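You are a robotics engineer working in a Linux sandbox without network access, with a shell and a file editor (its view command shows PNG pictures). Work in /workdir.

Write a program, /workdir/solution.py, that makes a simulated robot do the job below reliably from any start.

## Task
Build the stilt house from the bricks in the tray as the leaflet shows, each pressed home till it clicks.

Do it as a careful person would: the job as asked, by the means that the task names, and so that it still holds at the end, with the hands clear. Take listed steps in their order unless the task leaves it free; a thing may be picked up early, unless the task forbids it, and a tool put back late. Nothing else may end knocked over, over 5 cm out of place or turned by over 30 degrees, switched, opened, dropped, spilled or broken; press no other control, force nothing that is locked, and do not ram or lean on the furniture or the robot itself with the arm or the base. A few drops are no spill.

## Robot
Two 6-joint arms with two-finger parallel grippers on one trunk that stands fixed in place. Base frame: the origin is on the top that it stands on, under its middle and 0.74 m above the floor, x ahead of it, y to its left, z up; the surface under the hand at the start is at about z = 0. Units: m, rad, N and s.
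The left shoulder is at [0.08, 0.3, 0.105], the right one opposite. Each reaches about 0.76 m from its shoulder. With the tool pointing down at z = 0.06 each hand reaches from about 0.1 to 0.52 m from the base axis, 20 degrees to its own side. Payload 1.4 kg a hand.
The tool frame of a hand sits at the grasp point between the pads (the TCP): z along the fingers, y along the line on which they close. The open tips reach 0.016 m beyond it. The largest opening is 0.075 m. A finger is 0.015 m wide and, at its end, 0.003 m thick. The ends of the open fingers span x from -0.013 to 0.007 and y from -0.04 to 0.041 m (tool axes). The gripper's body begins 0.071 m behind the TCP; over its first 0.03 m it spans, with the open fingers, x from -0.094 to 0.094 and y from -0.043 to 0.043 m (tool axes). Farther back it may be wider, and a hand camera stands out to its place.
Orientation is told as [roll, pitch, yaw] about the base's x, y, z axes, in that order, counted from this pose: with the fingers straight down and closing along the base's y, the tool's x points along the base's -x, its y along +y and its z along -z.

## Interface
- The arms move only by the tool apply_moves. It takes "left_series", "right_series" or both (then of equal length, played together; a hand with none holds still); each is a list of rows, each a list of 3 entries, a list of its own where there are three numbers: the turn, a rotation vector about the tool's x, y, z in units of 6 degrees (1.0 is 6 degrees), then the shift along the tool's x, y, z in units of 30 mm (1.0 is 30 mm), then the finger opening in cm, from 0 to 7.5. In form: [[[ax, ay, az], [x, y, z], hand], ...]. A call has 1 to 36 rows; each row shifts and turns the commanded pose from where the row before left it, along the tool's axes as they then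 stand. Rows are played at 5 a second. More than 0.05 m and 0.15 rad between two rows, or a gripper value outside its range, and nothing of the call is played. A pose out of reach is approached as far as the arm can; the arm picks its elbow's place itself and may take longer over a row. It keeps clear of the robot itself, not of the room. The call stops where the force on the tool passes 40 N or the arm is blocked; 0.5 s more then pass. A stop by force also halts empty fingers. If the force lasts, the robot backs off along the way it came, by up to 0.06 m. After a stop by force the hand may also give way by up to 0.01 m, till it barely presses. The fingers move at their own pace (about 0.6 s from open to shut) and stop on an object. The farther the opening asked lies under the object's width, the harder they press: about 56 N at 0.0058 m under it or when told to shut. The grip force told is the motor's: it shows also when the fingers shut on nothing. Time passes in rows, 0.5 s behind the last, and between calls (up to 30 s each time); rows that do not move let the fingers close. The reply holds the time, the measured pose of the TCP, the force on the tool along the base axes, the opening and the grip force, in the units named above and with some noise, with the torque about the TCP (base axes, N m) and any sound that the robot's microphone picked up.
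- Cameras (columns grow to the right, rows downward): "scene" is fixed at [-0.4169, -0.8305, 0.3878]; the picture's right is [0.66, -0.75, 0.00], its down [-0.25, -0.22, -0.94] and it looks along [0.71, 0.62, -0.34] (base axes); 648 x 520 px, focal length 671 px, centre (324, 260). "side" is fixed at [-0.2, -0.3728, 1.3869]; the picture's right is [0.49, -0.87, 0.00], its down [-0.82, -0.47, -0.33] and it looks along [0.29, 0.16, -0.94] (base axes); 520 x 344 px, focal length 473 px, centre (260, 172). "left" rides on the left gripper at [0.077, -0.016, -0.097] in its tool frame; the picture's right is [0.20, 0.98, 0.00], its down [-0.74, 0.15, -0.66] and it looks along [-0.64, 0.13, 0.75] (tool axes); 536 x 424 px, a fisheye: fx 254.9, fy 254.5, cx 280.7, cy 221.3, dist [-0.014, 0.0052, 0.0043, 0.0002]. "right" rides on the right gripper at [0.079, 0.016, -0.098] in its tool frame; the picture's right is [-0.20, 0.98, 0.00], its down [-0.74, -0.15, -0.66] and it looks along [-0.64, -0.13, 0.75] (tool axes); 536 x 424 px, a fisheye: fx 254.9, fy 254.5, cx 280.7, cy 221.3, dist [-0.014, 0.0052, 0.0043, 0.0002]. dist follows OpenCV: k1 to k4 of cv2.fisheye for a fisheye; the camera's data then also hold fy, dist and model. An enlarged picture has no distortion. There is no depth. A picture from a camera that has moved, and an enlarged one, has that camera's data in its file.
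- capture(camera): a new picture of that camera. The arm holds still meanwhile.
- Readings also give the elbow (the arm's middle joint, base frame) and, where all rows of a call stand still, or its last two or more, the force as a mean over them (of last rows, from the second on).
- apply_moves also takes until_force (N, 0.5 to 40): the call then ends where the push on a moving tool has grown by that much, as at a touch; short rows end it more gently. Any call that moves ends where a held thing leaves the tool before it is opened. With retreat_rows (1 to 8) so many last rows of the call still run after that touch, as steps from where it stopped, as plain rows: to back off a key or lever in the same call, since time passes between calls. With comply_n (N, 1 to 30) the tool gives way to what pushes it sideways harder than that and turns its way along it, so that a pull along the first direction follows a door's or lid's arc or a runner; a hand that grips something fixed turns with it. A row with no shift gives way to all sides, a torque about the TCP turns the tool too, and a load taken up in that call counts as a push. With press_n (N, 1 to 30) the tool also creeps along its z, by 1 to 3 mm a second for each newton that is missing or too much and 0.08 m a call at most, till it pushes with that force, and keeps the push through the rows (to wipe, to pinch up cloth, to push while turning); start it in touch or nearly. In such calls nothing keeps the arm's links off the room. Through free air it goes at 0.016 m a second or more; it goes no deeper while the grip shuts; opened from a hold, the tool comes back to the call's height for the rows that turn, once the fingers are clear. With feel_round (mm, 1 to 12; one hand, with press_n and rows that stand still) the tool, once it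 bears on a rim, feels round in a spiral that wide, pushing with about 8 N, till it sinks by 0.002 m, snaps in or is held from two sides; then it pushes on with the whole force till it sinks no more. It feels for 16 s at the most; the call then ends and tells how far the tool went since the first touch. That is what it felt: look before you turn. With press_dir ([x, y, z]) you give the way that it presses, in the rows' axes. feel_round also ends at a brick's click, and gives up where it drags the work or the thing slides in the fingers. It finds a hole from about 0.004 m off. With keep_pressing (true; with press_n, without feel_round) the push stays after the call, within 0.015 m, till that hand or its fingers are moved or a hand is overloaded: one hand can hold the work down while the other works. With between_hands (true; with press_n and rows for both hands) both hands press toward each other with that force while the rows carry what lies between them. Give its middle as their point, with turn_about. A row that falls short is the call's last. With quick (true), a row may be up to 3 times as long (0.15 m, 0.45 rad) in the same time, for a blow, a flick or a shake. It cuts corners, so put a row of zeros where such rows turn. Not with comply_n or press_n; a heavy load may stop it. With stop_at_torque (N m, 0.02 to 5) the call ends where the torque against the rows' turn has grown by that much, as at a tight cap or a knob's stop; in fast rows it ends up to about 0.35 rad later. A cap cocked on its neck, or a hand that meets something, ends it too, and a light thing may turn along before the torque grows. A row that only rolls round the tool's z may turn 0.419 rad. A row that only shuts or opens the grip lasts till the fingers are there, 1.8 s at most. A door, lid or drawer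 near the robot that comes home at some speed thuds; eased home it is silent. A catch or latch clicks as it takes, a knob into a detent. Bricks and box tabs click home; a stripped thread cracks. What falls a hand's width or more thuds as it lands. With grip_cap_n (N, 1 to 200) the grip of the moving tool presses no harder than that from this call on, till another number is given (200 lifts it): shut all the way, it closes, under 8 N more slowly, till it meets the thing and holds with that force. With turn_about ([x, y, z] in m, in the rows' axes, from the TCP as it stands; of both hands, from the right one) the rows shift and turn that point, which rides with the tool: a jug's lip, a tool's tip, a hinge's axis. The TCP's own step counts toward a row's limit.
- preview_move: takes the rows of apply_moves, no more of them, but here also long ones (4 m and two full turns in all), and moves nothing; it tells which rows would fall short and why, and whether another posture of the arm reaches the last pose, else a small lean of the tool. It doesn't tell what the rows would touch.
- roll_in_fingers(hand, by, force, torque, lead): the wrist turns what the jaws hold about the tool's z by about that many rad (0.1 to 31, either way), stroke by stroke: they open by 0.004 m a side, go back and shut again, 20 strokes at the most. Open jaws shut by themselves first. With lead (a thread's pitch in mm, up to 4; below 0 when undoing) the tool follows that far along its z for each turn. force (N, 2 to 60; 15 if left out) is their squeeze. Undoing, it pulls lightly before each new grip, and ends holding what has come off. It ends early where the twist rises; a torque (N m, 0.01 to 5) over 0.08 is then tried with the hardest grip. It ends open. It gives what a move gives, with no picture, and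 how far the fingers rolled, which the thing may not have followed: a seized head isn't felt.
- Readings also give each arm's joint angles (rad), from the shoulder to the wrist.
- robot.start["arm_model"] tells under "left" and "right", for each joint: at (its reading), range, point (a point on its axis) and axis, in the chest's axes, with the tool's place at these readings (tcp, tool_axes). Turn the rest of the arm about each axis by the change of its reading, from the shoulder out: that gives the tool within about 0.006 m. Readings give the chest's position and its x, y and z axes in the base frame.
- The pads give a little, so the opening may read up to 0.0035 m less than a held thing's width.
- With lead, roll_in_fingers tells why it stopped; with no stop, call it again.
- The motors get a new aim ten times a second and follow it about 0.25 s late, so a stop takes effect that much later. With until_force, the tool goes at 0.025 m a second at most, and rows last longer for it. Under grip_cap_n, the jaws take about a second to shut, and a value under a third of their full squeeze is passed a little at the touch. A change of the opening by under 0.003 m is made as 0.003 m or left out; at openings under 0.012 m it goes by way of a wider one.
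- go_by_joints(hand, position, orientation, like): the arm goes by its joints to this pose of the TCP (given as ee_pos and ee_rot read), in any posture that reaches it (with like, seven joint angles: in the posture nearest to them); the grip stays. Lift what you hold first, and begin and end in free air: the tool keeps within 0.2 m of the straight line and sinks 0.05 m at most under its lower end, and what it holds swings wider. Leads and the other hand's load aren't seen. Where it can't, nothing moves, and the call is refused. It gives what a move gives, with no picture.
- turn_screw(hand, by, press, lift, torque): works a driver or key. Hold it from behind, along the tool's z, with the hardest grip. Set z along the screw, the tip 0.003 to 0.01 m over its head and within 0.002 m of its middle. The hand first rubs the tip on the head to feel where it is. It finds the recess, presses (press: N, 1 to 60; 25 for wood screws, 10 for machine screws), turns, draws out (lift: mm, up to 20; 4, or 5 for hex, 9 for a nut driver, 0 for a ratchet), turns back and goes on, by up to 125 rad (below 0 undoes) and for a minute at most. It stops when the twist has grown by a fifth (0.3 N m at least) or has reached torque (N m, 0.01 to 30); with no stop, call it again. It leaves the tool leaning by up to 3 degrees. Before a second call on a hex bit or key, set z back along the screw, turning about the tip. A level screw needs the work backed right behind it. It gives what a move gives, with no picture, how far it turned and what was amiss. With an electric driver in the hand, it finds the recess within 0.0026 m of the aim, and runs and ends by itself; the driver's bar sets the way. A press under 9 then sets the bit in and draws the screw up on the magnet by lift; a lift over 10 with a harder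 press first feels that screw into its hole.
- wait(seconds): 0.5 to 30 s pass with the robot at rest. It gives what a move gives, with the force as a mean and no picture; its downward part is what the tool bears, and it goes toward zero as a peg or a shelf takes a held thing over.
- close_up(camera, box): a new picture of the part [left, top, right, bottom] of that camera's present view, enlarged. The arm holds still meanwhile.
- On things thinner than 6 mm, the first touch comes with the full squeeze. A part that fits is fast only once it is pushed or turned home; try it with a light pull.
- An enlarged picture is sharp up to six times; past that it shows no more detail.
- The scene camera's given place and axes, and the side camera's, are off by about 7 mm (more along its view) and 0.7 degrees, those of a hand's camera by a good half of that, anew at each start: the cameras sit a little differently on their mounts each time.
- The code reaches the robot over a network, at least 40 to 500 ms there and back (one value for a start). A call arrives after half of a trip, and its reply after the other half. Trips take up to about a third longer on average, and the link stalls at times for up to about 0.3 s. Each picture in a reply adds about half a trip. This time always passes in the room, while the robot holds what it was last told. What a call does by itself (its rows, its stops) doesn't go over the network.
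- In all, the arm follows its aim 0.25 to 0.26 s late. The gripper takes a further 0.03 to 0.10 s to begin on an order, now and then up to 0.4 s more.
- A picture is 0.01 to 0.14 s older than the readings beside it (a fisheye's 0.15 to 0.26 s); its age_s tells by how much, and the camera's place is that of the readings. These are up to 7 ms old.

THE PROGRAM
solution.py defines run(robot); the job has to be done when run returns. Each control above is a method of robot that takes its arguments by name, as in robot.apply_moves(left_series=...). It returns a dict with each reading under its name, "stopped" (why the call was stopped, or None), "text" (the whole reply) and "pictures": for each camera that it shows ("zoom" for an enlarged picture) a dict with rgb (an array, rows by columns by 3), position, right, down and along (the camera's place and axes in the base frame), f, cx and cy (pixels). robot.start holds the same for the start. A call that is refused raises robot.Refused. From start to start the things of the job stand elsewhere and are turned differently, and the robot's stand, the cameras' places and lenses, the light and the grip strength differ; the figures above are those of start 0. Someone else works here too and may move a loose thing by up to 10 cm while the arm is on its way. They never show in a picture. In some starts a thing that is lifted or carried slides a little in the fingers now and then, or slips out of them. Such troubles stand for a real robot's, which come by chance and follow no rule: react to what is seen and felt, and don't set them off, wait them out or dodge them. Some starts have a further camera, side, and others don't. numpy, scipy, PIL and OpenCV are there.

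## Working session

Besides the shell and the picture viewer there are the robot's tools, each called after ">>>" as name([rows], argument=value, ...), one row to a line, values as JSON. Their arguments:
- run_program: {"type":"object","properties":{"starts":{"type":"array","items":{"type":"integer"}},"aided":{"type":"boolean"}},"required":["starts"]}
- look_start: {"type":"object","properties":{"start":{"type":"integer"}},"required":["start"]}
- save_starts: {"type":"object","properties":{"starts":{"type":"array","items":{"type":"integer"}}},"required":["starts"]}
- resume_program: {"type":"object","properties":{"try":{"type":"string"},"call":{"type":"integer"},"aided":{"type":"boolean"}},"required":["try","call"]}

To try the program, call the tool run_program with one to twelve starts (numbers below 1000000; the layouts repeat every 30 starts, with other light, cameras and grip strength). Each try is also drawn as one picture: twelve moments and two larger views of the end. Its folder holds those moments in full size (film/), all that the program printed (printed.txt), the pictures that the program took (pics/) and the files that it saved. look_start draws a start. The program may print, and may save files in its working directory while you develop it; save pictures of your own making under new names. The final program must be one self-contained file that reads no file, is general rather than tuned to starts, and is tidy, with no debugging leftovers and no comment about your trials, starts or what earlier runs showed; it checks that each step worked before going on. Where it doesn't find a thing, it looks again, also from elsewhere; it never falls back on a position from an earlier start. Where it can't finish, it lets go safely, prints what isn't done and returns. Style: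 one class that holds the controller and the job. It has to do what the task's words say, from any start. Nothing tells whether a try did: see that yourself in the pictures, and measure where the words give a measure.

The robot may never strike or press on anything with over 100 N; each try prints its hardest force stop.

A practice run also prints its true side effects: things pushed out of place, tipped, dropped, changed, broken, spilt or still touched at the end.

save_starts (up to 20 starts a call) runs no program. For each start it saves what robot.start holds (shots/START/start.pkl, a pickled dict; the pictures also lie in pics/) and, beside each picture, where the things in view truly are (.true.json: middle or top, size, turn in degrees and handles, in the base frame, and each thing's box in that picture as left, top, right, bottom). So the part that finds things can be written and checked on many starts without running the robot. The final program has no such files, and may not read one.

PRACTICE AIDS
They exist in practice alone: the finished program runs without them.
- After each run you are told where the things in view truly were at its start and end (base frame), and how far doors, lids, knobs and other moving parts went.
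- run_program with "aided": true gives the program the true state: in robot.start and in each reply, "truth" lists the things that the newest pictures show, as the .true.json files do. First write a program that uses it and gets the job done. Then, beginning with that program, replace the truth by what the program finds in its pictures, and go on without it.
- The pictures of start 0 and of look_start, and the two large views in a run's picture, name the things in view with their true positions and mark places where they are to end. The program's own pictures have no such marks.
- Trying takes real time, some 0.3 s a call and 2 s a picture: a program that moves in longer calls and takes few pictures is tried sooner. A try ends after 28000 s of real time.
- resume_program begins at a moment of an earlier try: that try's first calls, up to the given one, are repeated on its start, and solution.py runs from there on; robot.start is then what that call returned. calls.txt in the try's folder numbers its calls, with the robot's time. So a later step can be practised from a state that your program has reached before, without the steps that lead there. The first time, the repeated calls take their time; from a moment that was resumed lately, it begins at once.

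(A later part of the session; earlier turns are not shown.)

```bash
cd /workdir && cat arm.py body.py see.py
```

```text
from geo import *

# ---------------------------------------------------------------- arms

JOINT_RANGE = np.array([(-2.583, -1.536, 0.035, -1.536, 0.035, -2.059), (3.019, 2.059, 3.054, 1.536, 3.107, 2.059)])
SHOULDER, UPPER_ARM, FOREARM = np.array([0.02, 0, 0.105]), 0.264, np.array([-0.06, 0, 0.245])
WRIST, HAND = 0.074, np.array([0.044, 0, 0.1663])
# How far a joint's command has to lead its link for each N m of load.
GIVE = 1 / np.array([80, 80, 80, 10, 10, 10]) + (0.001, 0.001, 0.001, 0.003, 0.003, 0)
# By how much friction keeps each joint behind its command, running down and running up.
LAG = 1e-3 * np.array([(-5, -22, -12, -11, -11, -11), (6, 15, 14, 9, 13, 12)])
# The finest turn and shift that a row can ask for.
GRAIN = np.repeat((np.radians(0.01), 1e-4), 3)
# Guesses and spreads of an arm's errors: six joint offsets, the give of four joints under the
# arm's weight, the camera's turn and shift on its mount, and the turn and shift of the arm's foot.
ERROR_GUESS = np.r_[np.zeros(6), 0.001, 0.002, 0.022, 0.02, np.zeros(6), 0, -0.012, np.zeros(4)]
ERROR_SPREAD = np.r_[0.02, 0.02, 0.02, 0.05, 0.04, 0.07, 0.001, 0.002, 0.005, 0.01, [0.005] * 3, [0.0005] * 3,
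                     0.01, 0.01, 0.001, 0.01, 0.01, 0.003]


def foot(side):
    return np.array([0.06, -0.3 * side, 0])


def links(side, q):
    """Where the shoulder, the elbow and the wrist's two joints are, and the tool's pose."""
    turn, pitch = rz(side * q[0]), np.cumsum(q[1:4])
    chain = [SHOULDER, ry(pitch[0])[:, 2] * UPPER_ARM, ry(pitch[1]) @ FOREARM, ry(pitch[2])[:, 2] * WRIST]
    joints = np.cumsum(chain, 0) @ turn.T + foot(side)
    R = turn @ ry(pitch[2] - np.pi) @ rx(side * (np.pi / 2 - q[4])) @ rz(-side * q[5]) @ DOWN
    return joints, pose(R, joints[3] + R @ HAND)


def forward(side, q):
    return links(side, q)[1]


def backward(side, T):
    """The joint angles for a tool pose, whatever their range, or None if it is too far."""
    wrist = T[:3, 3] - T[:3, :3] @ HAND - foot(side)
    turn = np.arctan2(wrist[1], wrist[0])
    M = rz(-turn) @ T[:3, :3] @ DOWN
    pitch, lean, roll = np.arctan2(M[0, 2], M[2, 2]), np.arcsin(-M[1, 2]), np.arctan2(M[1, 0], M[1, 1])
    out, up = np.hypot(*wrist[:2]) - SHOULDER[0] + WRIST * np.sin(pitch), wrist[2] - SHOULDER[2] + WRIST * np.cos(pitch)
    fore = np.hypot(FOREARM[0], FOREARM[2])
    bend = (out ** 2 + up ** 2 - UPPER_ARM ** 2 - fore ** 2) / (2 * UPPER_ARM * fore)
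    if abs(bend) > 1:
        return None
    shoulder = np.arctan2(out, up) - np.arctan2(fore * np.sqrt(1 - bend ** 2), UPPER_ARM + fore * bend)
    elbow = np.arccos(bend) - np.arctan2(FOREARM[0], FOREARM[2])
    return np.array([side * turn, shoulder, elbow, pitch + np.pi - shoulder - elbow, np.pi / 2 - side * lean, -side * roll])


def joint_room(q):
    """How far the joints are from their ends and the elbow from being straight."""
    return -1.0 if q is None else min((q - JOINT_RANGE[0]).min(), (JOINT_RANGE[1] - q).min(), q[2] - 0.45)


def own_room(side, q):
    """How far the hand is from where the robot stops it short of itself."""
    joints, tool = links(side, q)
    balls = apply(tool, [(-0.037, 0, -0.045), (0.084, 0.018 * side, -0.108)])
    rooms = [norm((joints[2] - foot(-side))[:2]) - 0.135]
    for start, run, radius in ((foot(side), (0, 0, 0.05), 0.077), (foot(-side), (0, 0, 0.05), 0.105),
                               (joints[0], joints[1] - joints[0], 0.04), ((-0.017, 0, 0), (0, 0, 0.1), 0.054)):
        along = np.clip((balls - start) @ run / np.dot(run, run), 0, 1)
        rooms.extend(norm(balls - start - np.outer(along, run)) - radius - (0.07, 0.016))
    return min(rooms)


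def leverage(side, q, point):
    """The torques with which the joints push down by a newton through a point of the tool frame."""
    heights = [apply(forward(side, q + step), point)[2] for step in np.vstack([0 * q, 1e-4 * np.eye(6)])]
    return (heights[0] - np.array(heights[1:])) / 1e-4


def true_joints(side, q, errors):
    """The links' angles for the angles that the motors read."""
    joints, tool = links(side, q)
    points = np.vstack([joints, apply(tool, (-0.04, 0, -0.11))]) @ rz(side * q[0])
    weights = np.array([0, 9.8, 4.9, 3.9, 7.8])
    torques = [weights[i:] @ (points[i:, 0] - points[i, 0]) for i in range(3)]
    torques.append(side * weights[3:] @ (points[3:, 1] - points[3, 1]))
    return q + errors[:6] + np.r_[0, torques * errors[6:10], 0]


def stand(side, errors):
    return shift(*foot(side)) @ nudge(errors[16:22]) @ shift(*-foot(side))


def true_tool(side, q, errors):
    return stand(side, errors) @ forward(side, true_joints(side, q, errors))


def joints_for(arm, T):
    """What the motors have to read for the tool to be truly at T, or None."""
    wanted = backward(arm.side, inverse(arm.stand) @ T)
    if wanted is None:
        return None
    q = wanted - arm.errors[:6]
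    for _ in range(2):
        q = q + wanted - true_joints(arm.side, q, arm.errors)
    return q


def read_tool(reply, name):
    roll, pitch, yaw = reply[name + "_ee_rot"]
    return pose(rz(yaw) @ ry(pitch) @ rx(roll) @ DOWN, reply[name + "_ee_pos"])


def read_camera(picture):
    u, _, vt = np.linalg.svd(np.array([picture["right"], picture["down"], picture["along"]]).T)
    return pose(u @ vt, picture["position"])
from arm import *
from devlog import log, overlay


def line(side, a, b):
    """Joint angles along the straight way of the tool from one posture to another."""
    A, B = forward(side, a), forward(side, b)
    step = gap(A, B)
    way = [backward(side, A @ nudge(step * t)) for t in np.linspace(0, 1, 3 + int(norm(step[3:]) / 0.006))]
    return sweep(a, b) if any(q is None for q in way) else np.array(way)


def sweep(a, b):
    return np.linspace(a, b, 3 + int(np.abs(b - a).max() / 0.03))


def timed(side, way, pace):
    """A way's postures row by row, with a soft start and end."""
    poses = [forward(side, q) for q in way]
    steps = np.array([gap(a, b) for a, b in zip(poses, poses[1:])])
    run = np.r_[0, np.cumsum(np.maximum(norm(steps[:, :3]) / 0.125, norm(steps[:, 3:]) / 0.04) / pace + 1e-9)]
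    for count in range(1, 999):
        i = np.arange(count) + 0.5
        done = np.cumsum(np.minimum(1, np.minimum(i / 1.5, i[::-1] / 2.5)))
        if done[-1] >= run[-1]:
            return np.array([np.interp(done * run[-1] / done[-1], run, angles) for angles in way.T]).T


def model_edges(pieces):
    return np.vstack([moved_edges(place, shape.edges) for shape, place in pieces])


def on_plane(T, eye, z):
    """A pose moved along the line of sight to a height."""
    return shift(*(T[:3, 3] - eye) * (z - T[2, 3]) / (T[2, 3] - eye[2])) @ T


def placed(pieces, T):
    return [(shape, T @ place) for shape, place in pieces]


class Controller:
    def __init__(self, robot):
        self.robot, self.clicks, self.clicked, self.random = robot, 0, False, np.random.default_rng(0)
        self.arms = self.right, self.left = [self.make_arm(*a) for a in (("right", 1), ("left", -1))]

    def make_arm(self, name, side):
        start = self.robot.start
        tool, lens = read_tool(start, name), start["pictures"][name]
        mount, q = inverse(tool) @ read_camera(lens), backward(side, tool)
        return NS(name=name, side=side, q=q, command=q, commanded=tool, lag=LAG.copy(), lean=np.zeros(6),
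                  opening=0.075, width=0.075, held=None, lens=lens, points=hand_points(side), told_mount=mount, mount=mount,
                  errors=ERROR_GUESS, stand=stand(side, ERROR_GUESS), sightings=[])

    # ------------------------------------------------------------ moving

    def call(self, control, **arguments):
        reply = getattr(self.robot, control)(**arguments)
        for arm in self.arms:
            if arm.name + "_ee_pos" in reply:
                q = backward(arm.side, read_tool(reply, arm.name))
                arm.q = np.delete(reply[arm.name + "_joint angles"], 2) if joint_room(q) < 0 else q
                arm.width = reply[arm.name + "_width"]
        self.reply = reply
        for sound, count in (("click", 1), ("pop", -1)):
            if sound in reply.get("heard", ""):
                self.clicks, self.clicked = self.clicks + count, count > 0
        return reply

    def resync(self, arm):
        """Put the commanded pose, which a stop leaves unknown, where the hand is."""
        tool = forward(arm.side, arm.q)
        R = tool[:3, :3] @ DOWN
        angles = [np.arctan2(R[2, 1], R[2, 2]), -np.arcsin(R[2, 0]), heading(R)]
        arm.command, arm.commanded, arm.lean = arm.q, tool, np.zeros(6)
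        with suppress(self.robot.Refused):
            self.call("go_by_joints", hand=arm.name, position=tool[:3, 3].tolist(), orientation=[float(a) for a in angles])

    def play(self, arm, commands):
        """Command these postures, one a row."""
        rows = []
        for q in commands:
            start = arm.commanded
            whole = gap(start, forward(arm.side, q))
            count = int(max(norm(whole[:3]) / 0.148, norm(whole[3:]) / 0.049)) + 1
            for part in np.arange(1, count + 1) / count:
                step = np.round(gap(arm.commanded, start @ nudge(whole * part)) / GRAIN) * GRAIN
                rows.append([(step[:3] / np.radians(6)).tolist(), (step[3:] / 0.03).tolist(), float(100 * arm.opening)])
                arm.commanded = arm.commanded @ nudge(step)
        for i in range(0, len(rows), 36):
            reply = self.call("apply_moves", **{arm.name + "_series": rows[i:i + 36]})
            if reply["stopped"] or any("out of reach" in key for key in reply):
                log('   stopped', reply['stopped'], [reply[key] for key in reply if 'out of reach' in key])
                self.resync(arm)
                raise RuntimeError(f"the {arm.name} arm was stopped")
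        arm.command = commands[-1]

    def follow(self, arm, ways, pace=1.0, hold=0, then=()):
        """Go along ways and then further postures, leading each joint by what its friction holds it back."""
        commands, last = [], ways[0][0]
        for q in [q for way in ways for q in timed(arm.side, way, pace)] + list(then):
            arm.lean = np.where(np.abs(q - last) > 3e-4, np.where(q > last, arm.lag[1], arm.lag[0]), arm.lean)
            commands.append(np.clip(q + arm.lean, JOINT_RANGE[0] + 0.01, JOINT_RANGE[1] - 0.01))
            last = q
        self.play(arm, commands + commands[-1:] * hold)

    def learn_lag(self, arm):
        """Learn from the end of a move through free air how far each joint stays behind."""
        joints = (arm.lean > arm.lag.mean(0)).astype(int), range(6)
        arm.lag[joints] += 0.6 * (arm.command - arm.q - arm.lag[joints])
        arm.lag = np.clip(arm.lag, LAG - 0.018, LAG + 0.018)

    def grip(self, arm, opening):
        arm.opening = float(np.clip(opening, 0, 0.075))
        self.play(arm, [arm.command] * 2)

    def tool(self, arm):
        return true_tool(arm.side, arm.q, arm.errors)

    # ------------------------------------------------------------ seeing

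    def look(self, arm, centre, radius):
        """An enlarged picture of a ball in the room, or None if that is out of view."""
        aim = apply(inverse(self.tool(arm) @ arm.mount), centre)
        middle, half = project(arm.lens, aim), max(45, 1.05 * arm.lens["f"] * np.arctan(radius / norm(aim)))
        size = arm.lens["rgb"].shape[1::-1]
        if (middle < 10).any() or (middle + 10 > size).any():
            return None
        box = np.clip([middle - half, middle + half], 0, size).ravel()
        picture = self.robot.close_up(camera=arm.name, box=box.tolist())["pictures"]["zoom"]
        return self.view_of(arm, picture)

    def view_of(self, arm, picture):
        q = backward(arm.side, read_camera(picture) @ inverse(arm.told_mount))
        tool = true_tool(arm.side, q, arm.errors)
        return NS(picture=picture, q=q, tool=tool, camera=tool @ arm.mount @ nudge(arm.errors[10:16]),
                  hand=[(solid, tool) for solid in finger_solids(arm.width)])

    def fit(self, view, pieces, guess, spread, reach, turns=(0,), others=(), centre=None, radius=None, depths=(0,)):
        """Find a model of (shape, pose) pieces within reach of a guessed pose, turned by one of turns."""
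        edges = model_edges(pieces)
        if centre is None:
            middle = (edges[:, :3].min(0) + edges[:, :3].max(0)) / 2
            centre, radius = apply(guess, middle), norm(edges[:, :3] - middle).max() + 0.003
        ray = view.camera[:3, 3] - centre
        sharp = view.picture["f"] / norm(ray)

        def seen(patch, T):
            return seen_edges(patch, edges, T, view.hand + list(others) + placed(pieces, T))

        patch = make_patch(view, centre, radius + reach, min(2000, 180 / (radius + reach), 1.5 * sharp))
        found = []
        for turn in turns:
            T = guess @ pose(rz(turn))
            e = seen(patch, T)
            found += [(*slide(patch, e, shift(*ray * depth) @ T, reach), e) for depth in depths if len(e) > 20]
        if reach > 0.02:
            again = [on_plane(T, view.camera[:3, 3], guess[2, 3]) for _, T, _ in sorted(found, key=lambda a: -a[0])[:8]]
            found = [(*slide(patch, e, T, reach), e) for T in again for e in [seen(patch, T)] if len(e) > 20]
        fits = []
        for _, T, e in sorted(found, key=lambda a: -a[0])[:3]:
            prior = guess @ pose(rz(heading(inverse(guess) @ T))) if len(turns) > 3 else guess
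            fits.append((refine([(patch, e)], T, prior, spread), prior))
        if not fits:
            return NS(T=guess, score=0, count=0)
        best, prior = max(fits, key=lambda f: f[0].score)
        patch = make_patch(view, apply(best.T @ inverse(guess), centre), radius, min(3500, 300 / radius, 1.5 * sharp))
        e = seen(patch, best.T)
        if len(e) < 20:
            return NS(T=guess, score=0, count=0)
        best = refine([(patch, e)], best.T, prior, spread)
        best.patch, best.edges = patch, e
        return best

    def best_row(self, view, pieces, fit, spread, others):
        """The best of a fit and those that are a row of studs aside from it, which look much alike."""
        axes = PITCH * (fit.T @ pieces[0][1])[:3, :2].T
        aside = max((self.fit(view, pieces, shift(*step) @ fit.T, spread, 0.002, others=others) for step in (*axes, *-axes)),
                    key=lambda other: other.score)
        log('   rows %.2f %.2f' % (fit.score, aside.score), fit.count, aside.count)
        return aside if aside.score > 1.08 * fit.score and aside.count > 0.8 * fit.count else fit

    def find_mount(self, arm):
        """Find where the camera truly sits from how it sees the fingers."""
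        sights = []
        for opening in (0.04, 0.075):
            self.grip(arm, opening)
            self.play(arm, [arm.command])
            view = self.look(arm, apply(self.tool(arm), (0, 0, -0.005)), 0.06)
            patch = make_patch(NS(picture=view.picture, camera=arm.told_mount), (0, 0, 0), 0.06, 3000)
            sights.append((patch, seen_edges(patch, finger_edges(arm.width), EYE, [])))
        ray = arm.told_mount[:3, 3] / norm(arm.told_mount[:3, 3])
        starts = sorted((slide(*sight, shift(*ray * depth), 0.014) for sight in sights
                         for depth in np.linspace(-0.012, 0.012, 13)), key=lambda a: -a[0])
        fit = max((refine(sights, T, EYE, [0.007] * 3 + [0.005] * 3) for _, T in starts[:5]), key=lambda f: f.score)
        arm.mount = inverse(fit.T) @ arm.told_mount
        log('mount %.2f' % fit.score, gap(arm.told_mount, arm.mount) * 1e3)
        return fit.score

    def calibrate(self, arm, base, loose):
        """Fit the arm's errors, and the base plate's pose, to all sightings of that plate."""
        def plate(x):
            return base @ pose(rz(x[22]), (x[23], x[24], 0))

        def misses(x):
            mount, out = arm.mount @ nudge(x[10:16]), []
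            for q, X in arm.sightings:
                miss = gap(plate(x), true_tool(arm.side, q, x) @ mount @ X)
                miss = miss / np.repeat((0.012, 0.003), 3) / norm(X[:3, 3])
                out.append(miss / (1 + (miss / 3) ** 2) ** 0.35)
            return np.r_[np.ravel(out), (x[:22] - ERROR_GUESS) / ERROR_SPREAD, x[22:] / (5 * loose, loose, loose)]

        x = least_squares(misses, np.r_[arm.errors, 0, 0, 0], x_scale=0.01, ftol=1e-4).x
        arm.errors, arm.stand = x[:22], stand(arm.side, x)
        return plate(x)
from body import *

KINDS = list(SHAPES)
# The house as the leaflet shows it, step by step: kind, the middle's column and row on the base
# (columns from the left, rows from the back), the height in plates and the quarter turns.
STEPS = [("brown", 1.5, 0.5, 0, 0), ("brown", 5.5, 0.5, 0, 0), ("brown", 1.5, 4.5, 0, 0), ("brown", 5.5, 4.5, 0, 0),
         ("beige", 2, 2.5, 3, 1), ("beige", 5, 2.5, 3, 1),
         ("white", 3.5, 0, 4, 0), ("white", 3.5, 3, 4, 0),
         ("yellow", 1, 1.5, 4, 1), ("yellow", 6, 1.5, 4, 1),
         ("red", 2, 1.5, 10, 2), ("red", 5, 1.5, 10, 0),
         ("black", 3.5, 1.5, 13, 1), ("grey", 3.5, 6.5, 0, 3), ("blue", 6.5, 6.5, 0, 0)]
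HOUSE = [(kind, pose(rz(turns * np.pi / 2), ((column - 3.5) * PITCH, (3.5 - row) * PITCH, (1 + level) * PLATE)))
         for kind, column, row, level, turns in STEPS]
LYING = (0.004, 0.004, 0.1, 0.03, 0.03, 0.002)


class Seer(Controller):
    def __init__(self, robot):
        super().__init__(robot)
        self.base = self.tray = self.last_way = None
        self.built = [(SHAPES["green"], EYE)]
        self.parts, self.tried, self.doubt = [], [], 0

    def snapshot(self, arm):
        return self.view_of(arm, self.robot.capture(camera=arm.name)["pictures"][arm.name])

    def floor(self, point):
        """The height of the tray or the table at a point."""
        return TRAY if (np.abs(apply(inverse(self.tray), point)[:2]) < TRAY_HALF).all() else 0.0

    def house(self):
        return [] if self.base is None else placed(self.built, self.base)

    def loose(self, but=None):
        return [(part.shape, part.T) for part in self.parts if part is not but]

    def missing(self, kind):
        wanted = [k for k, _ in HOUSE[len(self.built) - 1:]].count(kind)
        return wanted - [part.kind for part in self.parts].count(kind)

    def scan(self, arm, farthest=0.42):
        """Look round from here: forget the loose parts that have gone and find those that are not known."""
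        view = self.snapshot(arm)
        free = usable(view, self.house() + ROBOT + [(LEAFLET, self.tray)])
        names = colour_names(view, free)

        def share(part):
            """How much of a part is in view, and how much of that has its colour."""
            away = norm(part.T[:3, 3] - view.camera[:3, 3])
            nearer = [(shape, T) for shape, T in self.loose(part) if norm(T[:3, 3] - view.camera[:3, 3]) < away]
            area = cover(view, [(part.shape, part.T)]) > 0
            seen = names[area & (free > cover(view, nearer))] == KINDS.index(part.kind)
            return len(seen) / (area.sum() + 1) * (away < farthest), seen.sum() / (len(seen) + 1)

        def stays(part):
            seen, same = share(part)
            return seen < 0.6 or same > 0.2 or self.fit(view, [(part.shape, EYE)], part.T, LYING, 0.014).score > 0.3

        self.parts = list(filter(stays, self.parts))
        for kind in ("red", "blue", "yellow", "brown", "black", "grey", "beige", "white"):
            shape, mask = SHAPES[kind], (names == KINDS.index(kind)) & (free > 0)
            for _ in range(8):
                known = cv2.dilate(cover(view, self.loose()), np.ones((7, 7), np.uint8))
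                outlines = blobs(mask & (known == 0), 120)
                if not outlines:
                    break
                blob = cv2.fillPoly(0 * free, outlines[:1], 1) > 0
                centre = on_level(view, np.argwhere(blob).mean(0)[::-1], TRAY + 0.6 * shape.height)[0]
                size = blob.sum() / (cover(view, [(shape, shift(*centre[:2]))]).sum() + 1)
                spread = norm(on_level(view, outlines[0], centre[2]) - centre).max() - norm(shape.half)
                part = None
                if 0.3 < size < 4 and spread < 0.07 and norm(centre - view.camera[:3, 3]) < farthest:
                    part = self.identify(arm, view, kind, centre, 0.012 + np.clip(max(spread, 0.03 - 0.04 * size), 0, 0.03))
                part and log('      blob',kind,(centre*1e3).round(),'size %.2f spread %.3f'%(size,spread),part and ('%.2f'%part.score,part.T[2,2].round(1),np.round(share(part),2)))
                if not (part and part.score > 0.25 and share(part)[0] > 0.6 and share(part)[1] > 0.4 and self.note(part)):
                    mask &= ~blob

    def note(self, part):
        """Put a part in the stead of the known ones that take up its place, unless one of them was seen much better."""
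        outline = moved_balls(part.T, outline_points(part.shape))
        rivals = [other for other in self.parts if norm(other.T[:3, 3] - part.T[:3, 3]) < 0.014
                  or other.kind == part.kind and clearance(outline, [(other.shape, other.T)]) < 0.002]
        if any(other.score > part.score + 0.15 for other in rivals):
            return False
        self.forget(*rivals)
        self.parts.append(part)
        return True

    def forget(self, *parts):
        self.parts = [other for other in self.parts if all(other is not part for part in parts)]

    def identify(self, arm, view, kind, centre, reach):
        """The likeliest pose of a part of this kind near a point."""
        shape, fits = SHAPES[kind], []
        view = self.look(arm, centre, norm(shape.half) + reach + 0.015) or view
        for rest in shape.rests:
            turns = np.arange(0, 2 * np.pi / (1 if fits else shape.turns), np.radians(9))
            fits.append((self.fit(view, [(shape, rest)], shift(*centre[:2], self.floor(centre)), LYING, reach, turns,
                                  self.house() + self.loose()), rest))
            if fits[0][0].score > 0.4 or self.missing(kind) <= 0:
                break
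        fit, rest = max(fits, key=lambda f: (f[0].score - 0.18) * f[0].count)
        return NS(kind=kind, shape=shape, T=fit.T @ rest, score=fit.score)
```

```bash
cd /workdir && cat plan.py
```

```text
from see import *

TABLE = box((-1, 2), (-2, 2), (-0.1, 0))
# Loose parts may stand anywhere below this; hands travel above it.
CLUTTER = box((-1, 2), (-2, 2), (-0.1, 0.046))
FORCES, HARDEST = (6, 12, 18, 24, 29, 33), 33.5


def hand_pose(point, low, turn, lean):
    """The tool's pose with its pads over a point and its tips at a height, leaning toward its camera."""
    R = rz(turn) @ ry(-lean) @ DOWN
    tip = np.r_[point[:2] + 0.005 * R[:2, 2], low + 0.0065 * abs(np.sin(lean))]
    return pose(R, tip - TIP * R[:, 2])


def stud_grip(shape, along, turn, lean, cost):
    """A grip across a plate's rows of studs, which needs no room beside the plate."""
    T = hand_pose(np.array([along, 0]), PLATE + 0.0016, turn, np.radians(lean))
    return NS(T=T, width=2 * (shape.studs[-1, 1] + STUD_RADIUS), cost=cost + abs(lean) / 30, on_studs=True)


def building_grips(kind):
    """The ways to hold a part while it is pressed home: the tool's pose in its frame, the width and a cost."""
    shape, grips = SHAPES[kind], []

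    def add(across, x, low, cost, leans=(0, 14)):
        for turn in (0, np.pi):
            for lean in leans:
                T = hand_pose(np.array([x, 0]), low, turn + np.pi / 2 * (across == "x"), np.radians(lean))
                grips.append(NS(T=T, width=2 * shape.half[int(across == "y")], cost=cost + abs(lean) / 30, on_studs=False))

    if kind in ("brown", "blue"):
        for across in "xy":
            add(across, 0, 0.0095, 0, (0, 14, 27))
    elif kind == "grey":
        add("y", -0.004, 0.0085, 0)
        add("y", 0.001, 0.0085, 0, (27,))
    elif kind == "red":
        add("y", 0.003, 0.003, 0)
    elif shape.window:
        add("y", 0, shape.height - 0.01, 0)
        add("x", 0, shape.height - 0.012, 0.8)
    else:
        add("y", 0, 0.0015, 0)
        grips += [stud_grip(shape, 0, turn, 0, 1.5) for turn in (0, np.pi)]
    return grips


def carrying_grips(shape, lying, leans):
    """The ways to take up a part as it lies, in the same form."""
    centre, corners, grips = apply(lying, shape.centre), apply(lying, shape.corners), []
    floor, top = corners[:, 2].min(), corners[:, 2].max() - STUD_HEIGHT * upright(lying)
    low = floor + max(0.0015, (top - floor - 0.011) * (0.3 if shape.slope else 1))
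    for axis in (0, 1):
        if abs(lying[2, axis]) > 0.2 or shape.half[axis] > 0.033:
            continue
        turn = np.arctan2(lying[1, axis], lying[0, axis]) - np.pi / 2
        way = rz(turn)[:, 0]
        room = max(0, np.ptp(corners @ way) / 2 - 0.01)
        for along in {a for a in (0, 0.005, -0.005, 0.018, -0.018, room, -room) if abs(a) <= room}:
            for lean in leans:
                for flip in (0, np.pi):
                    T = hand_pose(centre + along * way, 0.0015 + floor if shape.slope and axis == 0 else low, turn + flip, np.radians(lean))
                    cost = 25 * abs(along) + abs(lean) / 40 + 0.3 * (shape.half[axis] > 0.03) + 0.5 * (shape.slope and axis == 0)
                    grips.append(NS(T=inverse(lying) @ T, width=2 * shape.half[axis], cost=cost, on_studs=False))
    if upright(lying) and shape.height == PLATE:
        for along in (0, PITCH, -PITCH):
            grips += [stud_grip(shape, along, turn, lean, 2 + 25 * abs(along)) for turn in (0, np.pi) for lean in (0, 14, -14)]
    return sorted(grips, key=lambda grip: grip.cost)


def better_rests(shape, lying, grip):
    """The poses over the origin in which a lying part in this grip can be let go, to end upright or nearer to it."""
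    axis, poses = grip.T[:3, 1], []
    for rest in (T for rest in shape.rests for T in alike(shape, rest)):
        if rest[2, 2] > lying[2, 2] + 0.5 and abs(rest[2, :3] @ axis) < 0.1:
            for short in (0, 0.2, -0.2):
                T = centred(shape, rest @ pose(rotation(short * axis)))
                if -(T @ grip.T)[2, 2] > 0.55 and apply(T @ grip.T, [(-0.094, 0, -0.046), (0.1, 0, -0.085)])[:, 2].min() > 0.004:
                    poses.append(T)
                    break
    return poses


def cheapest(plans):
    return min(filter(None, plans), key=lambda plan: plan.cost, default=None)


def bearing(arm, point):
    """The direction of a point from an arm's foot."""
    return np.arctan2(*(point - foot(arm.side))[1::-1])


class Planner(Seer):
    # ------------------------------------------------------------ planning

    def fixtures(self):
        return ROBOT + [(shape, self.tray) for shape in RIMS + [LEAFLET] if self.tray is not None]

    def things(self, but=None):
        """All that a hand has to keep clear of, except the table and the tray's floor."""
        return self.fixtures() + self.house() + self.loose(but)

    def posture(self, arm, T, room=0.05):
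        """The posture for a tool pose if the arm has room to spare there."""
        if joint_room(backward(arm.side, T)) > room - 0.2:
            q = joints_for(arm, T)
            if joint_room(q) > room:
                return q

    def above(self, arm, T, rise):
        """The posture with the tool raised over T; it leans outward where the wrist can't keep it as it is."""
        T, tilt = shift(z=rise) @ T, rotation(-0.015 * rz(bearing(arm, T[:3, 3]))[:, 1])
        for _ in range(50):
            q = self.posture(arm, T, 0.03)
            if q is not None:
                return q
            T = pose(tilt @ T[:3, :3], T[:3, 3])
        raise RuntimeError("a place is out of reach")

    def hand_at(self, arm, T, opening):
        """Balls that stand for the hand."""
        return moved_balls(T, arm.points[:, :4] + np.outer(arm.points[:, 4], (0, opening / 2, 0, 0)))

    def room(self, arm, q, solids, enough=0.015):
        """How far the hand and what it holds are from solids, and from the robot, at a posture."""
        tool, held = true_tool(arm.side, q, arm.errors), arm.held
        balls = self.hand_at(arm, tool, held.width if held else max(arm.width, arm.opening))
        if held:
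            balls = np.vstack([balls, moved_balls(tool @ held.T, outline_points(held.shape))])
        return min(clearance(balls, solids, enough), own_room(arm.side, q) + enough)

    def reach(self, arm, T, width, solids, gaps, floor=0):
        """How the empty hand can be at T round a thing of this width: the opening and a cost, or None."""
        q = self.posture(arm, T)
        if q is None or own_room(arm.side, q) < 0.003 or self.posture(arm, shift(z=0.008) @ T, 0.03) is None:
            return None
        if clearance(self.hand_at(arm, T, width), solids + [(TABLE, shift(z=floor))], 0.004) < 0.0007:
            return None
        gaps = np.minimum(gaps, (0.075 - width) / 2)
        rooms = [min(g, clearance(self.hand_at(arm, T, width + 2 * g), solids, 0.006)) for g in gaps]
        best = int(np.argmax(rooms))
        if rooms[best] < 0.0009:
            return None
        cost = 0.003 / rooms[best] + 0.08 / joint_room(q) + 0.2 * abs(q[5]) + 100 * max(0, 0.015 - own_room(arm.side, q))
        return NS(q=q, opening=width + 2 * gaps[best], cost=cost + self.doubt * self.random.random())

    def ways_in(self, arm, kind, place, built, base, others):
        """The good grips with which an arm can set a part into its place, each with the part's pose there."""
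        ways, house = [], placed(built, base)
        for grip in building_grips(kind):
            for T in alike(SHAPES[kind], place):
                tool = base @ T @ grip.T
                how = self.reach(arm, tool, grip.width, self.fixtures() + house + others,
                                 (0.0017,) if grip.on_studs else (0.005, 0.0035, 0.002))
                if how:
                    eye = inverse(tool @ arm.mount)
                    points = apply(eye @ base @ T, SHAPES[kind].corners)
                    blind = np.any([hidden(shape, eye @ P, points) for shape, P in house], 0).mean()
                    pushing = how.q + HARDEST * leverage(arm.side, how.q, (0, 0, TIP)) * GIVE
                    tight = 150 * max(0, 0.015 - own_room(arm.side, pushing)) + 40 * max(0, 0.03 - joint_room(pushing))
                    cost = grip.cost + how.cost + 4 * blind + 10 * (blind > 0.5) + tight
                    ways.append(NS(arm=arm, shape=SHAPES[kind], grip=grip, place=T, opening=how.opening, cost=cost))
        ways.sort(key=lambda way: way.cost)
        return [way for way in ways if way.cost < ways[0].cost + 1.5]

    def choose_front(self):
        """Turn the plan on the square base so that every step is within easy reach."""
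        def cost(base):
            built, total = self.built[:1], 0
            for kind, place in HOUSE:
                ways = self.ways_in(self.right, kind, place, built, base, [])
                total, built = total + (ways[0].cost if ways else 30), built + [(SHAPES[kind], place)]
            return total

        self.base = min(alike(SHAPES["green"], self.base), key=cost)

    def way_to_take(self, arm, part, grip, T=None):
        T, gaps = part.T if T is None else T, (0.004, 0.003) if grip.on_studs else (0.007, 0.005, 0.0035, 0.0025)
        floor = self.floor(T[:3, 3])
        return self.reach(arm, shift(z=floor - lowest(part.shape, T)) @ T @ grip.T, grip.width, self.things(part), gaps, floor)

    def arms_for(self, part):
        """The arms that haven't yet tried twice to take a part where it lies."""
        names = [name for name, point in self.tried if norm(point - part.T[:3, 3]) < 0.02]
        return [arm for arm in self.arms if names.count(arm.name) < 2]

    def plan_direct(self, parts, ways):
        """The best part to take and set in at once: the part, the way in and the opening for taking it."""
        plans = []
        for part in parts:
            for way in ways if upright(part.T) else ():
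                how = any(arm is way.arm for arm in self.arms_for(part)) and self.way_to_take(way.arm, part, way.grip)
                if how:
                    plans.append(NS(part=part, arm=way.arm, grip=way.grip, way=way, opening=how.opening, cost=way.cost + how.cost))
        return cheapest(plans)

    def free_spots(self, part, shunned):
        """Points in and before the tray where a part has room, the roomiest and nearest first."""
        solids, spots = self.things(part), []
        for point in apply(self.tray, [(x, y, 0) for x in np.arange(-0.25, 0.12, 0.02) for y in np.arange(-0.35, 0.36, 0.02)]):
            point[2] = self.floor(point)
            room = clearance(np.array([np.r_[point[:2], point[2] + 0.002, 0]]), solids, 0.09)
            room = min(room, clearance(np.array([np.r_[point[:2], TRAY + 0.002, 0.025]]), self.house() + shunned, 0.09))
            if room > part.shape.half.min() + 0.008 and point[0] > 0.11:
                spots.append((norm(point - part.T[:3, 3]) * 2 - 20 * min(room - norm(part.shape.half), 0.02) + 0.3 * (point[2] == 0), point))
        return [point for _, point in sorted(spots, key=lambda spot: spot[0])]

    def ways_to_carry(self, part, righting=False, lying=None):
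        """The best few ways for each arm to take a part up, each with a pose in which it can be let go."""
        shape, lying, takes = part.shape, part.T if lying is None else lying, []
        grips = carrying_grips(shape, lying, (38, 44, 50, -32, -38, -44) if righting else (0, 15, -15, 30, -25, 44))
        for arm in self.arms_for(part):
            found = (NS(arm=arm, grip=grip, rest=rest, opening=how.opening, cost=grip.cost + how.cost + 0.5 * (arm is self.left) - 3 * rest[2, 2])
                     for grip in grips for rest in (better_rests(shape, lying, grip) if righting else [centred(shape, lying)])
                     for how in [self.way_to_take(arm, part, grip, lying)] if how)
            takes += islice(found, 8)
        return sorted(takes, key=lambda take: take.cost)

    def moves(self, part, takes, ways=(), shunned=()):
        """Plans for setting a part down elsewhere, if need be so that one of these ways in can take it from there."""
        outline, solids, plans = outline_points(part.shape), self.things(part), []
        for point in self.free_spots(part, list(shunned)) if takes else ():
            for turn in np.arange(0, 2 * np.pi, np.pi / 6):
                spot = pose(rz(turn), point)
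                handy = [take for take in takes if joint_room(backward(take.arm.side, spot @ take.rest @ take.grip.T)) > 0.05]
                if not handy or ways and not any(joint_room(backward(way.arm.side, spot @ handy[0].rest @ way.grip.T)) > 0.1 for way in ways):
                    continue
                if clearance(moved_balls(spot @ handy[0].rest, outline), solids) < 0.009:
                    continue
                after = [way.cost + how.cost for way in ways[:4] for how in [self.way_to_take(way.arm, part, way.grip, spot @ handy[0].rest)] if how]
                for take in handy if after or not ways else ():
                    there = self.way_to_take(take.arm, part, take.grip, spot @ take.rest)
                    if there:
                        plans.append(NS(part=part, arm=take.arm, grip=take.grip, way=None, opening=take.opening, spot=spot @ take.rest,
                                        release=there.opening, cost=take.cost + there.cost + min(after, default=0)))
                        break
            if len(plans) > 15:
                break
        return plans

    def plan_righting(self, part):
        """How to turn a lying part toward upright, or else to lay it anew so that this can be done."""
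        return (cheapest(self.moves(part, self.ways_to_carry(part, True)))
                or cheapest(move for move in self.moves(part, self.ways_to_carry(part)) if self.ways_to_carry(part, True, move.spot)))

    def ways_for(self, kind, place):
        return (self.ways_in(self.right, kind, place, self.built, self.base, self.loose())
                or self.ways_in(self.left, kind, place, self.built, self.base, self.loose()))

    def plan_step(self, kind, place):
        """What to do next for a step: set a part in, or else set it down where and as it can be taken better."""
        ways, parts = self.ways_for(kind, place), [part for part in self.parts if part.kind == kind]
        return ways and (self.plan_direct(parts, ways)
                         or cheapest(move for part in parts if upright(part.T) for move in self.moves(part, self.ways_to_carry(part), ways))
                         or cheapest(self.plan_righting(part) for part in parts if not upright(part.T)))

    def plan_clearing(self, kind, place):
        """How to move a part that stands in the way of a step."""
        points = [part.T[:3, 3] for part in self.parts if part.kind == kind]
        if points and not self.ways_for(kind, place):
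            points = [(self.base @ place)[:3, 3]]
        pairs = [(norm((part.T[:3, 3] - point)[:2]) - norm(part.shape.half), part, point) for part in self.parts for point in points]
        for away, part, point in sorted(pairs, key=lambda pair: pair[0]):
            if away < 0.09 and norm(part.T[:3, 3] - point) > 0:
                plan = cheapest(self.moves(part, self.ways_to_carry(part), shunned=[(drum(*point[:2], 0.08, (0, 0.1)), EYE)]))
                if plan:
                    return plan
```

```bash
cd /workdir && sed -n 1,330p geo.py
```

```text
from contextlib import suppress
from itertools import islice
from types import SimpleNamespace as NS

import cv2
import numpy as np
from scipy.optimize import least_squares
from scipy.spatial import ConvexHull

# ---------------------------------------------------------------- rigid motions

EYE = np.eye(4)
DOWN = np.diag([-1.0, 1.0, -1.0])


def rx(a):
    c, s = np.cos(a), np.sin(a)
    return np.array([[1, 0, 0], [0, c, -s], [0, s, c]])


def ry(a):
    c, s = np.cos(a), np.sin(a)
    return np.array([[c, 0, s], [0, 1, 0], [-s, 0, c]])


def rz(a):
    c, s = np.cos(a), np.sin(a)
    return np.array([[c, -s, 0], [s, c, 0], [0, 0, 1]])


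def rotation(vector):
    return cv2.Rodrigues(np.array(vector, float))[0]


def rotvec(R):
    v = np.array([R[2, 1] - R[1, 2], R[0, 2] - R[2, 0], R[1, 0] - R[0, 1]]) / 2
    s, c = np.linalg.norm(v), (R[0, 0] + R[1, 1] + R[2, 2] - 1) / 2
    if c < -0.99:
        return cv2.Rodrigues(np.ascontiguousarray(R[:3, :3]))[0].ravel()
    return v * np.arctan2(s, c) / s if s > 1e-9 else v


def pose(R=EYE[:3, :3], p=(0, 0, 0)):
    T = np.eye(4)
    T[:3, :3], T[:3, 3] = R, p
    return T


def shift(x=0.0, y=0.0, z=0.0):
    return pose(p=(x, y, z))


def inverse(T):
    return pose(T[:3, :3].T, -T[:3, :3].T @ T[:3, 3])


def apply(T, points):
    return np.asarray(points) @ T[:3, :3].T + T[:3, 3]


def nudge(x):
    """The pose for a small turn x[:3] and shift x[3:]."""
    return pose(rotation(x[:3]), x[3:])


def gap(A, B):
    """The turn and shift that lead from pose A to pose B, in A's axes."""
    D = inverse(A) @ B
    return np.r_[rotvec(D), D[:3, 3]]


def heading(T):
    return np.arctan2(T[1, 0], T[0, 0])


def levelled(T):
    return pose(rz(heading(T)), T[:3, 3])


def upright(T):
    return T[2, 2] > 0.96


def norm(v):
    return np.linalg.norm(v, axis=-1)


# ---------------------------------------------------------------- shapes

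PITCH, BRICK, PLATE, PLAY = 0.016, 0.0192, 0.0064, 0.0002
STUD_HEIGHT, STUD_RADIUS, HOLE_RADIUS = 0.0045, 0.0046, 0.0028
TRAY, RIM, TRAY_HALF = 0.004, 0.011, np.array([0.132, 0.37])
WINDOW_SIDE, WINDOW_SILL, WINDOW_LINTEL = 0.005, 0.006, 0.006


def planes_of(corners):
    return np.unique(ConvexHull(corners).equations.round(7), axis=0)


def line_points(a, b, step=0.0015):
    a, b = np.array(a, float), np.array(b, float)
    n = max(2, int(norm(b - a) / step))
    return a + (np.arange(n)[:, None] + 0.5) / n * (b - a), np.tile((b - a) / norm(b - a), (n, 1))


def rests_of(corners, centre, turns):
    """The poses in which a shape can lie on the level z = 0 with its centre over the origin, upright first."""
    rests = []
    for plane in sorted(planes_of(corners), key=lambda p: p[2]):
        axis = np.cross(plane[:3], (0, 0, -1)) + (1e-9, 0, 0)
        T = pose(rotation(axis / norm(axis) * np.arccos(np.clip(-plane[2], -1, 1))))
        T = shift(*-apply(T, centre)[:2], -plane[3]) @ T
        feet = apply(T, corners)
        stable = ConvexHull(feet[feet[:, 2] < 3e-4, :2]).equations[:, 2].max() < -0.13 * apply(T, centre)[2]
        if stable and not any(norm(rz(2 * np.pi * k / turns) @ T[2, :3] - R[2, :3]) < 0.2 for k in range(turns) for R in rests):
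            rests.append(T)
    return rests


def make_shape(nx, ny, height, slope=0, window=False):
    """A brick of nx by ny studs about the middle of its underside; a slope falls toward +x, to that height.

    edges holds points on its visible edges, each with its tangent and, where one side of the
    edge is known to be the brighter, the way to that side.
    """
    a, b = nx * PITCH / 2 - PLAY, ny * PITCH / 2 - PLAY
    top = [(a, slope), (PITCH - nx * PITCH / 2, height)] if slope else [(a, height)]
    profile = [(-a, 0), (a, 0)] + top + [(-a, height)]
    outlines = [profile]
    if window:
        w, lo, hi = a - WINDOW_SIDE, WINDOW_SILL, height - WINDOW_LINTEL
        outlines.append([(-w, lo), (w, lo), (w, hi), (-w, hi)])
    lines = [((x, -b, z), (x, b, z)) for x, z in profile]
    lines += [((x0, y, z0), (x1, y, z1)) for o in outlines for y in (-b, b)
              for (x0, z0), (x1, z1) in zip(o, o[1:] + o[:1])]
    edges = [np.c_[p, t, 0 * p] for p, t in (line_points(*line) for line in lines)]
    studs = PITCH * np.array([(i - (nx - 1) / 2, j - (ny - 1) / 2)
                              for i in range(1 if slope else nx) for j in range(ny)])
    rim = height + STUD_HEIGHT
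    for radius, z, n, side in ((STUD_RADIUS, rim, 14, -1), (HOLE_RADIUS, rim, 12, 1), (STUD_RADIUS, height, 10, 1)):
        t = (np.arange(n) + 0.5) * 2 * np.pi / n
        out, along = np.c_[np.cos(t), np.sin(t), 0 * t], np.c_[-np.sin(t), np.cos(t), 0 * t]
        edges += [np.c_[out * radius + (x, y, z), along, side * out] for x, y in studs]
    corners = np.array([(x, y, z) for x, z in profile for y in (-b, b)])
    turns = 1 if slope else 4 if nx == ny else 2
    tops = [(x + i * STUD_RADIUS, y + j * STUD_RADIUS, rim) for x, y in studs for i, j in ((1, 0), (-1, 0), (0, 1), (0, -1))]
    hull = np.vstack([corners, tops])
    hull, centre = hull[ConvexHull(hull).vertices], np.array([0, 0, height / 2])
    return NS(edges=np.vstack(edges), corners=hull, planes=planes_of(corners), studs=studs, half=np.array([a, b]),
              height=height, centre=centre, rests=rests_of(hull, centre, turns), turns=turns, slope=slope > 0, window=window)


SHAPES = {
    "green": make_shape(8, 8, PLATE),
    "brown": make_shape(2, 2, BRICK),
    "beige": make_shape(6, 3, PLATE),
    "white": make_shape(4, 1, 2 * BRICK, window=True),
    "yellow": make_shape(4, 1, 2 * BRICK, window=True),
    "red": make_shape(3, 4, BRICK, slope=0.007),
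    "black": make_shape(4, 2, PLATE),
    "grey": make_shape(2, 2, BRICK, slope=0.0073),
    "blue": make_shape(2, 2, BRICK),
}
# Lightness, redness and yellowness of the kinds against what they lie on, then that itself; and their spreads.
COLOURS = np.array([(-1.28, -1.0, 0.04), (-1.29, 0.38, 0.37), (-0.29, 0.06, 0.27), (-0.05, -0.06, -0.16),
                    (-0.55, 0.35, 1.39), (-0.84, 1.47, 0.8), (-1.55, -0.1, -0.33), (-0.52, -0.06, -0.22),
                    (-1.02, -0.55, -1.43), (0, 0, 0)], np.float32)
COLOUR_SPREADS = np.array([(0.4, 0.3, 0.15), (0.3, 0.13, 0.24), (0.3, 0.06, 0.09), (0.22, 0.05, 0.07),
                           (0.35, 0.12, 0.35), (0.35, 0.35, 0.25), (0.27, 0.07, 0.12), (0.22, 0.05, 0.07),
                           (0.35, 0.2, 0.35), (0.35, 0.05, 0.06)], np.float32)

# The outline of the finger on the tool's +y side as the hand camera sees it; y counts from its pad.
FINGER_OUTLINE = 1e-3 * np.array([(6.7, 21.6, -45), (6.6, 7.7, -11.2), (6.7, 2.9, 16), (6.7, 0, 16),
                                  (-5.9, 0, 16), (-32.6, 0.9, -15)])
# Cuts through that finger: z, its front and back along x, its thickness.
FINGER_CUTS = 1e-3 * np.array([(16, 6.7, -5.9, 2.9), (-11.2, 6.7, -29.5, 7.7), (-33, 6.7, -52, 16.6),
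                               (-46, 6.7, -94, 22), (-62, 6.7, -94, 23)])
TIP = 0.016


def solid(corners):
    return NS(corners=np.array(corners), planes=planes_of(corners), studs=())


def box(xs, ys, zs):
    return solid([(x, y, z) for x in xs for y in ys for z in zs])


def drum(x, y, radius, zs):
    return solid([(x + radius * np.cos(a), y + radius * np.sin(a), z) for a in np.arange(10) * np.pi / 5 for z in zs])


# The robot's pole and the feet of its arms.
ROBOT = [(shape, EYE) for shape in [drum(0, 0, 0.056, (0, 0.045)), drum(0, 0, 0.044, (0, 0.11)), drum(-0.02, 0, 0.04, (0, 0.3))]
         + [drum(0.06, y, 0.052, (0, 0.15)) for y in (-0.3, 0.3)]
         + [box((0.022, 0.098), (y - 0.102, y + 0.102), (0, 0.003)) for y in (-0.3, 0.3)]]
# In the tray's frame: its rim, and the leaflet's stand, which leans back behind it.
RIMS = ([box(side * TRAY_HALF[0] + np.array([-0.004, 0.004]), TRAY_HALF[1] * np.array([-1, 1]), (0, 0.01)) for side in (1, -1)]
        + [box(TRAY_HALF[0] * np.array([-1, 1]), side * TRAY_HALF[1] + np.array([-0.004, 0.004]), (0, 0.01)) for side in (1, -1)])
LEAFLET = solid([(x, y, z) for x, z in ((0.145, 0), (0.285, 0.275), (0.33, 0)) for y in (-0.21, 0.24)])


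def lowest(shape, T):
    return apply(T, shape.corners)[:, 2].min()


def centred(shape, T):
    """A pose shifted so that the shape stands on the level z = 0 with its centre over the origin."""
    return shift(*-apply(T, shape.centre)[:2], -lowest(shape, T)) @ T


def alike(shape, T):
    """The poses of a shape that can't be told from T."""
    return [T @ pose(rz(2 * np.pi * k / shape.turns)) for k in range(shape.turns)]


def settled(shape, T):
    """The pose in which a shape comes to rest when it is let go at T."""
    rest = max((R for rest in shape.rests for R in alike(shape, rest)), key=lambda R: R[2, :3] @ T[2, :3])
    return pose(rz(heading(T @ inverse(rest))), (*apply(T, shape.centre)[:2], lowest(shape, T))) @ rest


def finger_edges(width):
    edges = []
    for side in (1, -1):
        outline = (FINGER_OUTLINE + (0, width / 2, 0)) * (1, side, 1)
        outward = [(0, side, 0), (0, side, 0), (1, 0, 1), (0, -side, 0), (0, -side, 0)]
        for a, b, out in zip(outline, outline[1:], outward):
            p, t = line_points(a, b, 0.001)
            edges.append(np.c_[p, t, np.tile(out, (len(p), 1))])
    return np.vstack(edges)


def finger_solids(width, grow=0.001):
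    """Convex pieces that hold the fingers and the gripper's body, in the tool frame."""
    pieces = [[(x, y, z) for x in (0.008, -0.096) for y in (-0.045, 0.045) for z in (-0.056, -0.2)]]
    for side in (1, -1):
        for pair in zip(FINGER_CUTS, FINGER_CUTS[1:]):
            pieces.append([(x, side * (width / 2 + y), z + grow) for z, front, back, thick in pair
                           for x in (front + grow, back - grow) for y in (-grow, thick + grow)])
    return [solid(corners) for corners in pieces]


def hand_points(side):
    """Points that stand for a hand: x, y, z in the tool frame, a radius, and the finger (1, -1 or 0) that carries each."""
    points = []
    for z in np.r_[np.arange(0.016, -0.015, -0.003), np.arange(-0.02, -0.063, -0.007)]:
        front, back, thick = (np.interp(-z, -FINGER_CUTS[:, 0], column) for column in FINGER_CUTS.T[1:])
        xs = np.linspace(back, front, int((front - back) / (0.003 + 0.15 * (TIP - z))) + 2)
        points += [(x, finger * y, z, 0.04 * max(0, -z), finger) for x in xs for y in (0, thick) for finger in (1, -1)]
    points += [(x, y, -0.062, 0.01, 0) for x in np.linspace(-0.088, 0, 6) for y in np.linspace(-0.04, 0.04, 6)]
    points += [(x, y, -0.08, 0.016, 0) for x in (-0.08, -0.044, -0.008) for y in (-0.03, 0, 0.03)]
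    points += [(0.081, 0.016 * side, -0.101, 0.023, 0), (0.05, 0.012 * side, -0.11, 0.012, 0), (0.025, 0.008 * side, -0.118, 0.012, 0)]
    return np.array(points + [(-0.044, 0, z, 0.045, 0) for z in (-0.115, -0.145, -0.175)])


def outline_points(shape):
    """Points with no radius on a shape's edges."""
    return np.pad(np.vstack([shape.corners, shape.edges[~shape.edges[:, 6:].any(1), :3][::4]]), ((0, 0), (0, 1)))


def moved_balls(T, balls):
    return np.c_[apply(T, balls[:, :3]), balls[:, 3]]


def clearance(balls, solids, enough=0.02):
    """How far balls (x, y, z, radius) stay from (shape, pose) solids, up to what is enough."""
    radii = balls[:, 3:]
    low, high, least = (balls[:, :3] - radii).min(0), (balls[:, :3] + radii).max(0), enough
    for shape, T in solids:
        corners = apply(T, shape.corners)
        start, end = corners.min(0) - least, corners.max(0) + least
        if least < -0.001 or (start > high).any() or (end < low).any():
            continue
        near = balls[((balls[:, :3] + radii > start) & (balls[:, :3] - radii < end)).all(1)]
        if len(near):
            local = (near[:, :3] - T[:3, 3]) @ T[:3, :3]
            away = (local @ shape.planes[:, :3].T + shape.planes[:, 3]).max(1)
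            if len(shape.studs):
                first, last = shape.studs[0], shape.studs[-1]
                stud = np.clip(first + np.round((local[:, :2] - first) / PITCH) * PITCH, first, last)
                above = np.abs(local[:, 2] - shape.height) - STUD_HEIGHT
                away = np.minimum(away, np.maximum(norm(local[:, :2] - stud) - STUD_RADIUS, above))
            least = min(least, (away - near[:, 3]).min())
    return least


def hidden(shape, T, points):
    """Which points a shape at T hides from an eye at the origin."""
    back = inverse(T)
    local, eye = apply(back, points), back[:3, 3]
    planes = shape.planes
    at_eye, at_point = planes[:, :3] @ eye + planes[:, 3] + 5e-5, local @ planes[:, :3].T + planes[:, 3] + 5e-5
    out = ~((at_eye >= 0) & (at_point >= 0)).any(1)
    at_point = at_point[out]
    t = at_eye / (at_eye - at_point + 1e-12)
    out[out] = (np.where((at_eye > 0) & (at_point < 0), t, 0).max(1)
                < np.where((at_eye < 0) & (at_point > 0), t, 1).min(1))
    if len(shape.studs):
        ray = local - eye
        t = (np.array([shape.height, shape.height + STUD_HEIGHT - 5e-5]) - eye[2]) / (ray[:, 2:] + 1e-12)
        lo, hi = np.clip(t.min(1), 0, 1), np.clip(t.max(1), 0, 1)
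        start, run = eye[:2] + lo[:, None] * ray[:, :2], (hi - lo)[:, None] * ray[:, :2]
        i = np.flatnonzero((hi > lo) & ~out & (np.abs(start) < shape.half + 0.01).all(1))
        to_stud, run = shape.studs[None] - start[i, None], run[i, None]
        s = np.clip((to_stud * run).sum(2) / ((run ** 2).sum(2) + 1e-14), 0, 1)
        out[i] = (norm(to_stud - s[..., None] * run) < STUD_RADIUS - 5e-5).any(1)
    return out


def moved_edges(T, edges):
    R = T[:3, :3].T
    return np.c_[apply(T, edges[:, :3]), edges[:, 3:6] @ R, edges[:, 6:] @ R]


# ---------------------------------------------------------------- pictures

def project(picture, points):
    """Pixels of points given in the camera's frame."""
    x, y, z = np.moveaxis(np.asarray(points), -1, 0)
    if "dist" in picture:
        r = np.hypot(x, y) + 1e-12
        t = np.arctan2(r, z)
        scale = t * (1 + sum(k * t ** (2 * i + 2) for i, k in enumerate(picture["dist"]))) / r
    else:
        scale = 1 / np.maximum(z, 1e-6)
    return np.stack([picture["cx"] - 0.5 + picture["f"] * x * scale,
                     picture["cy"] - 0.5 + picture.get("fy", picture["f"]) * y * scale], -1)
```

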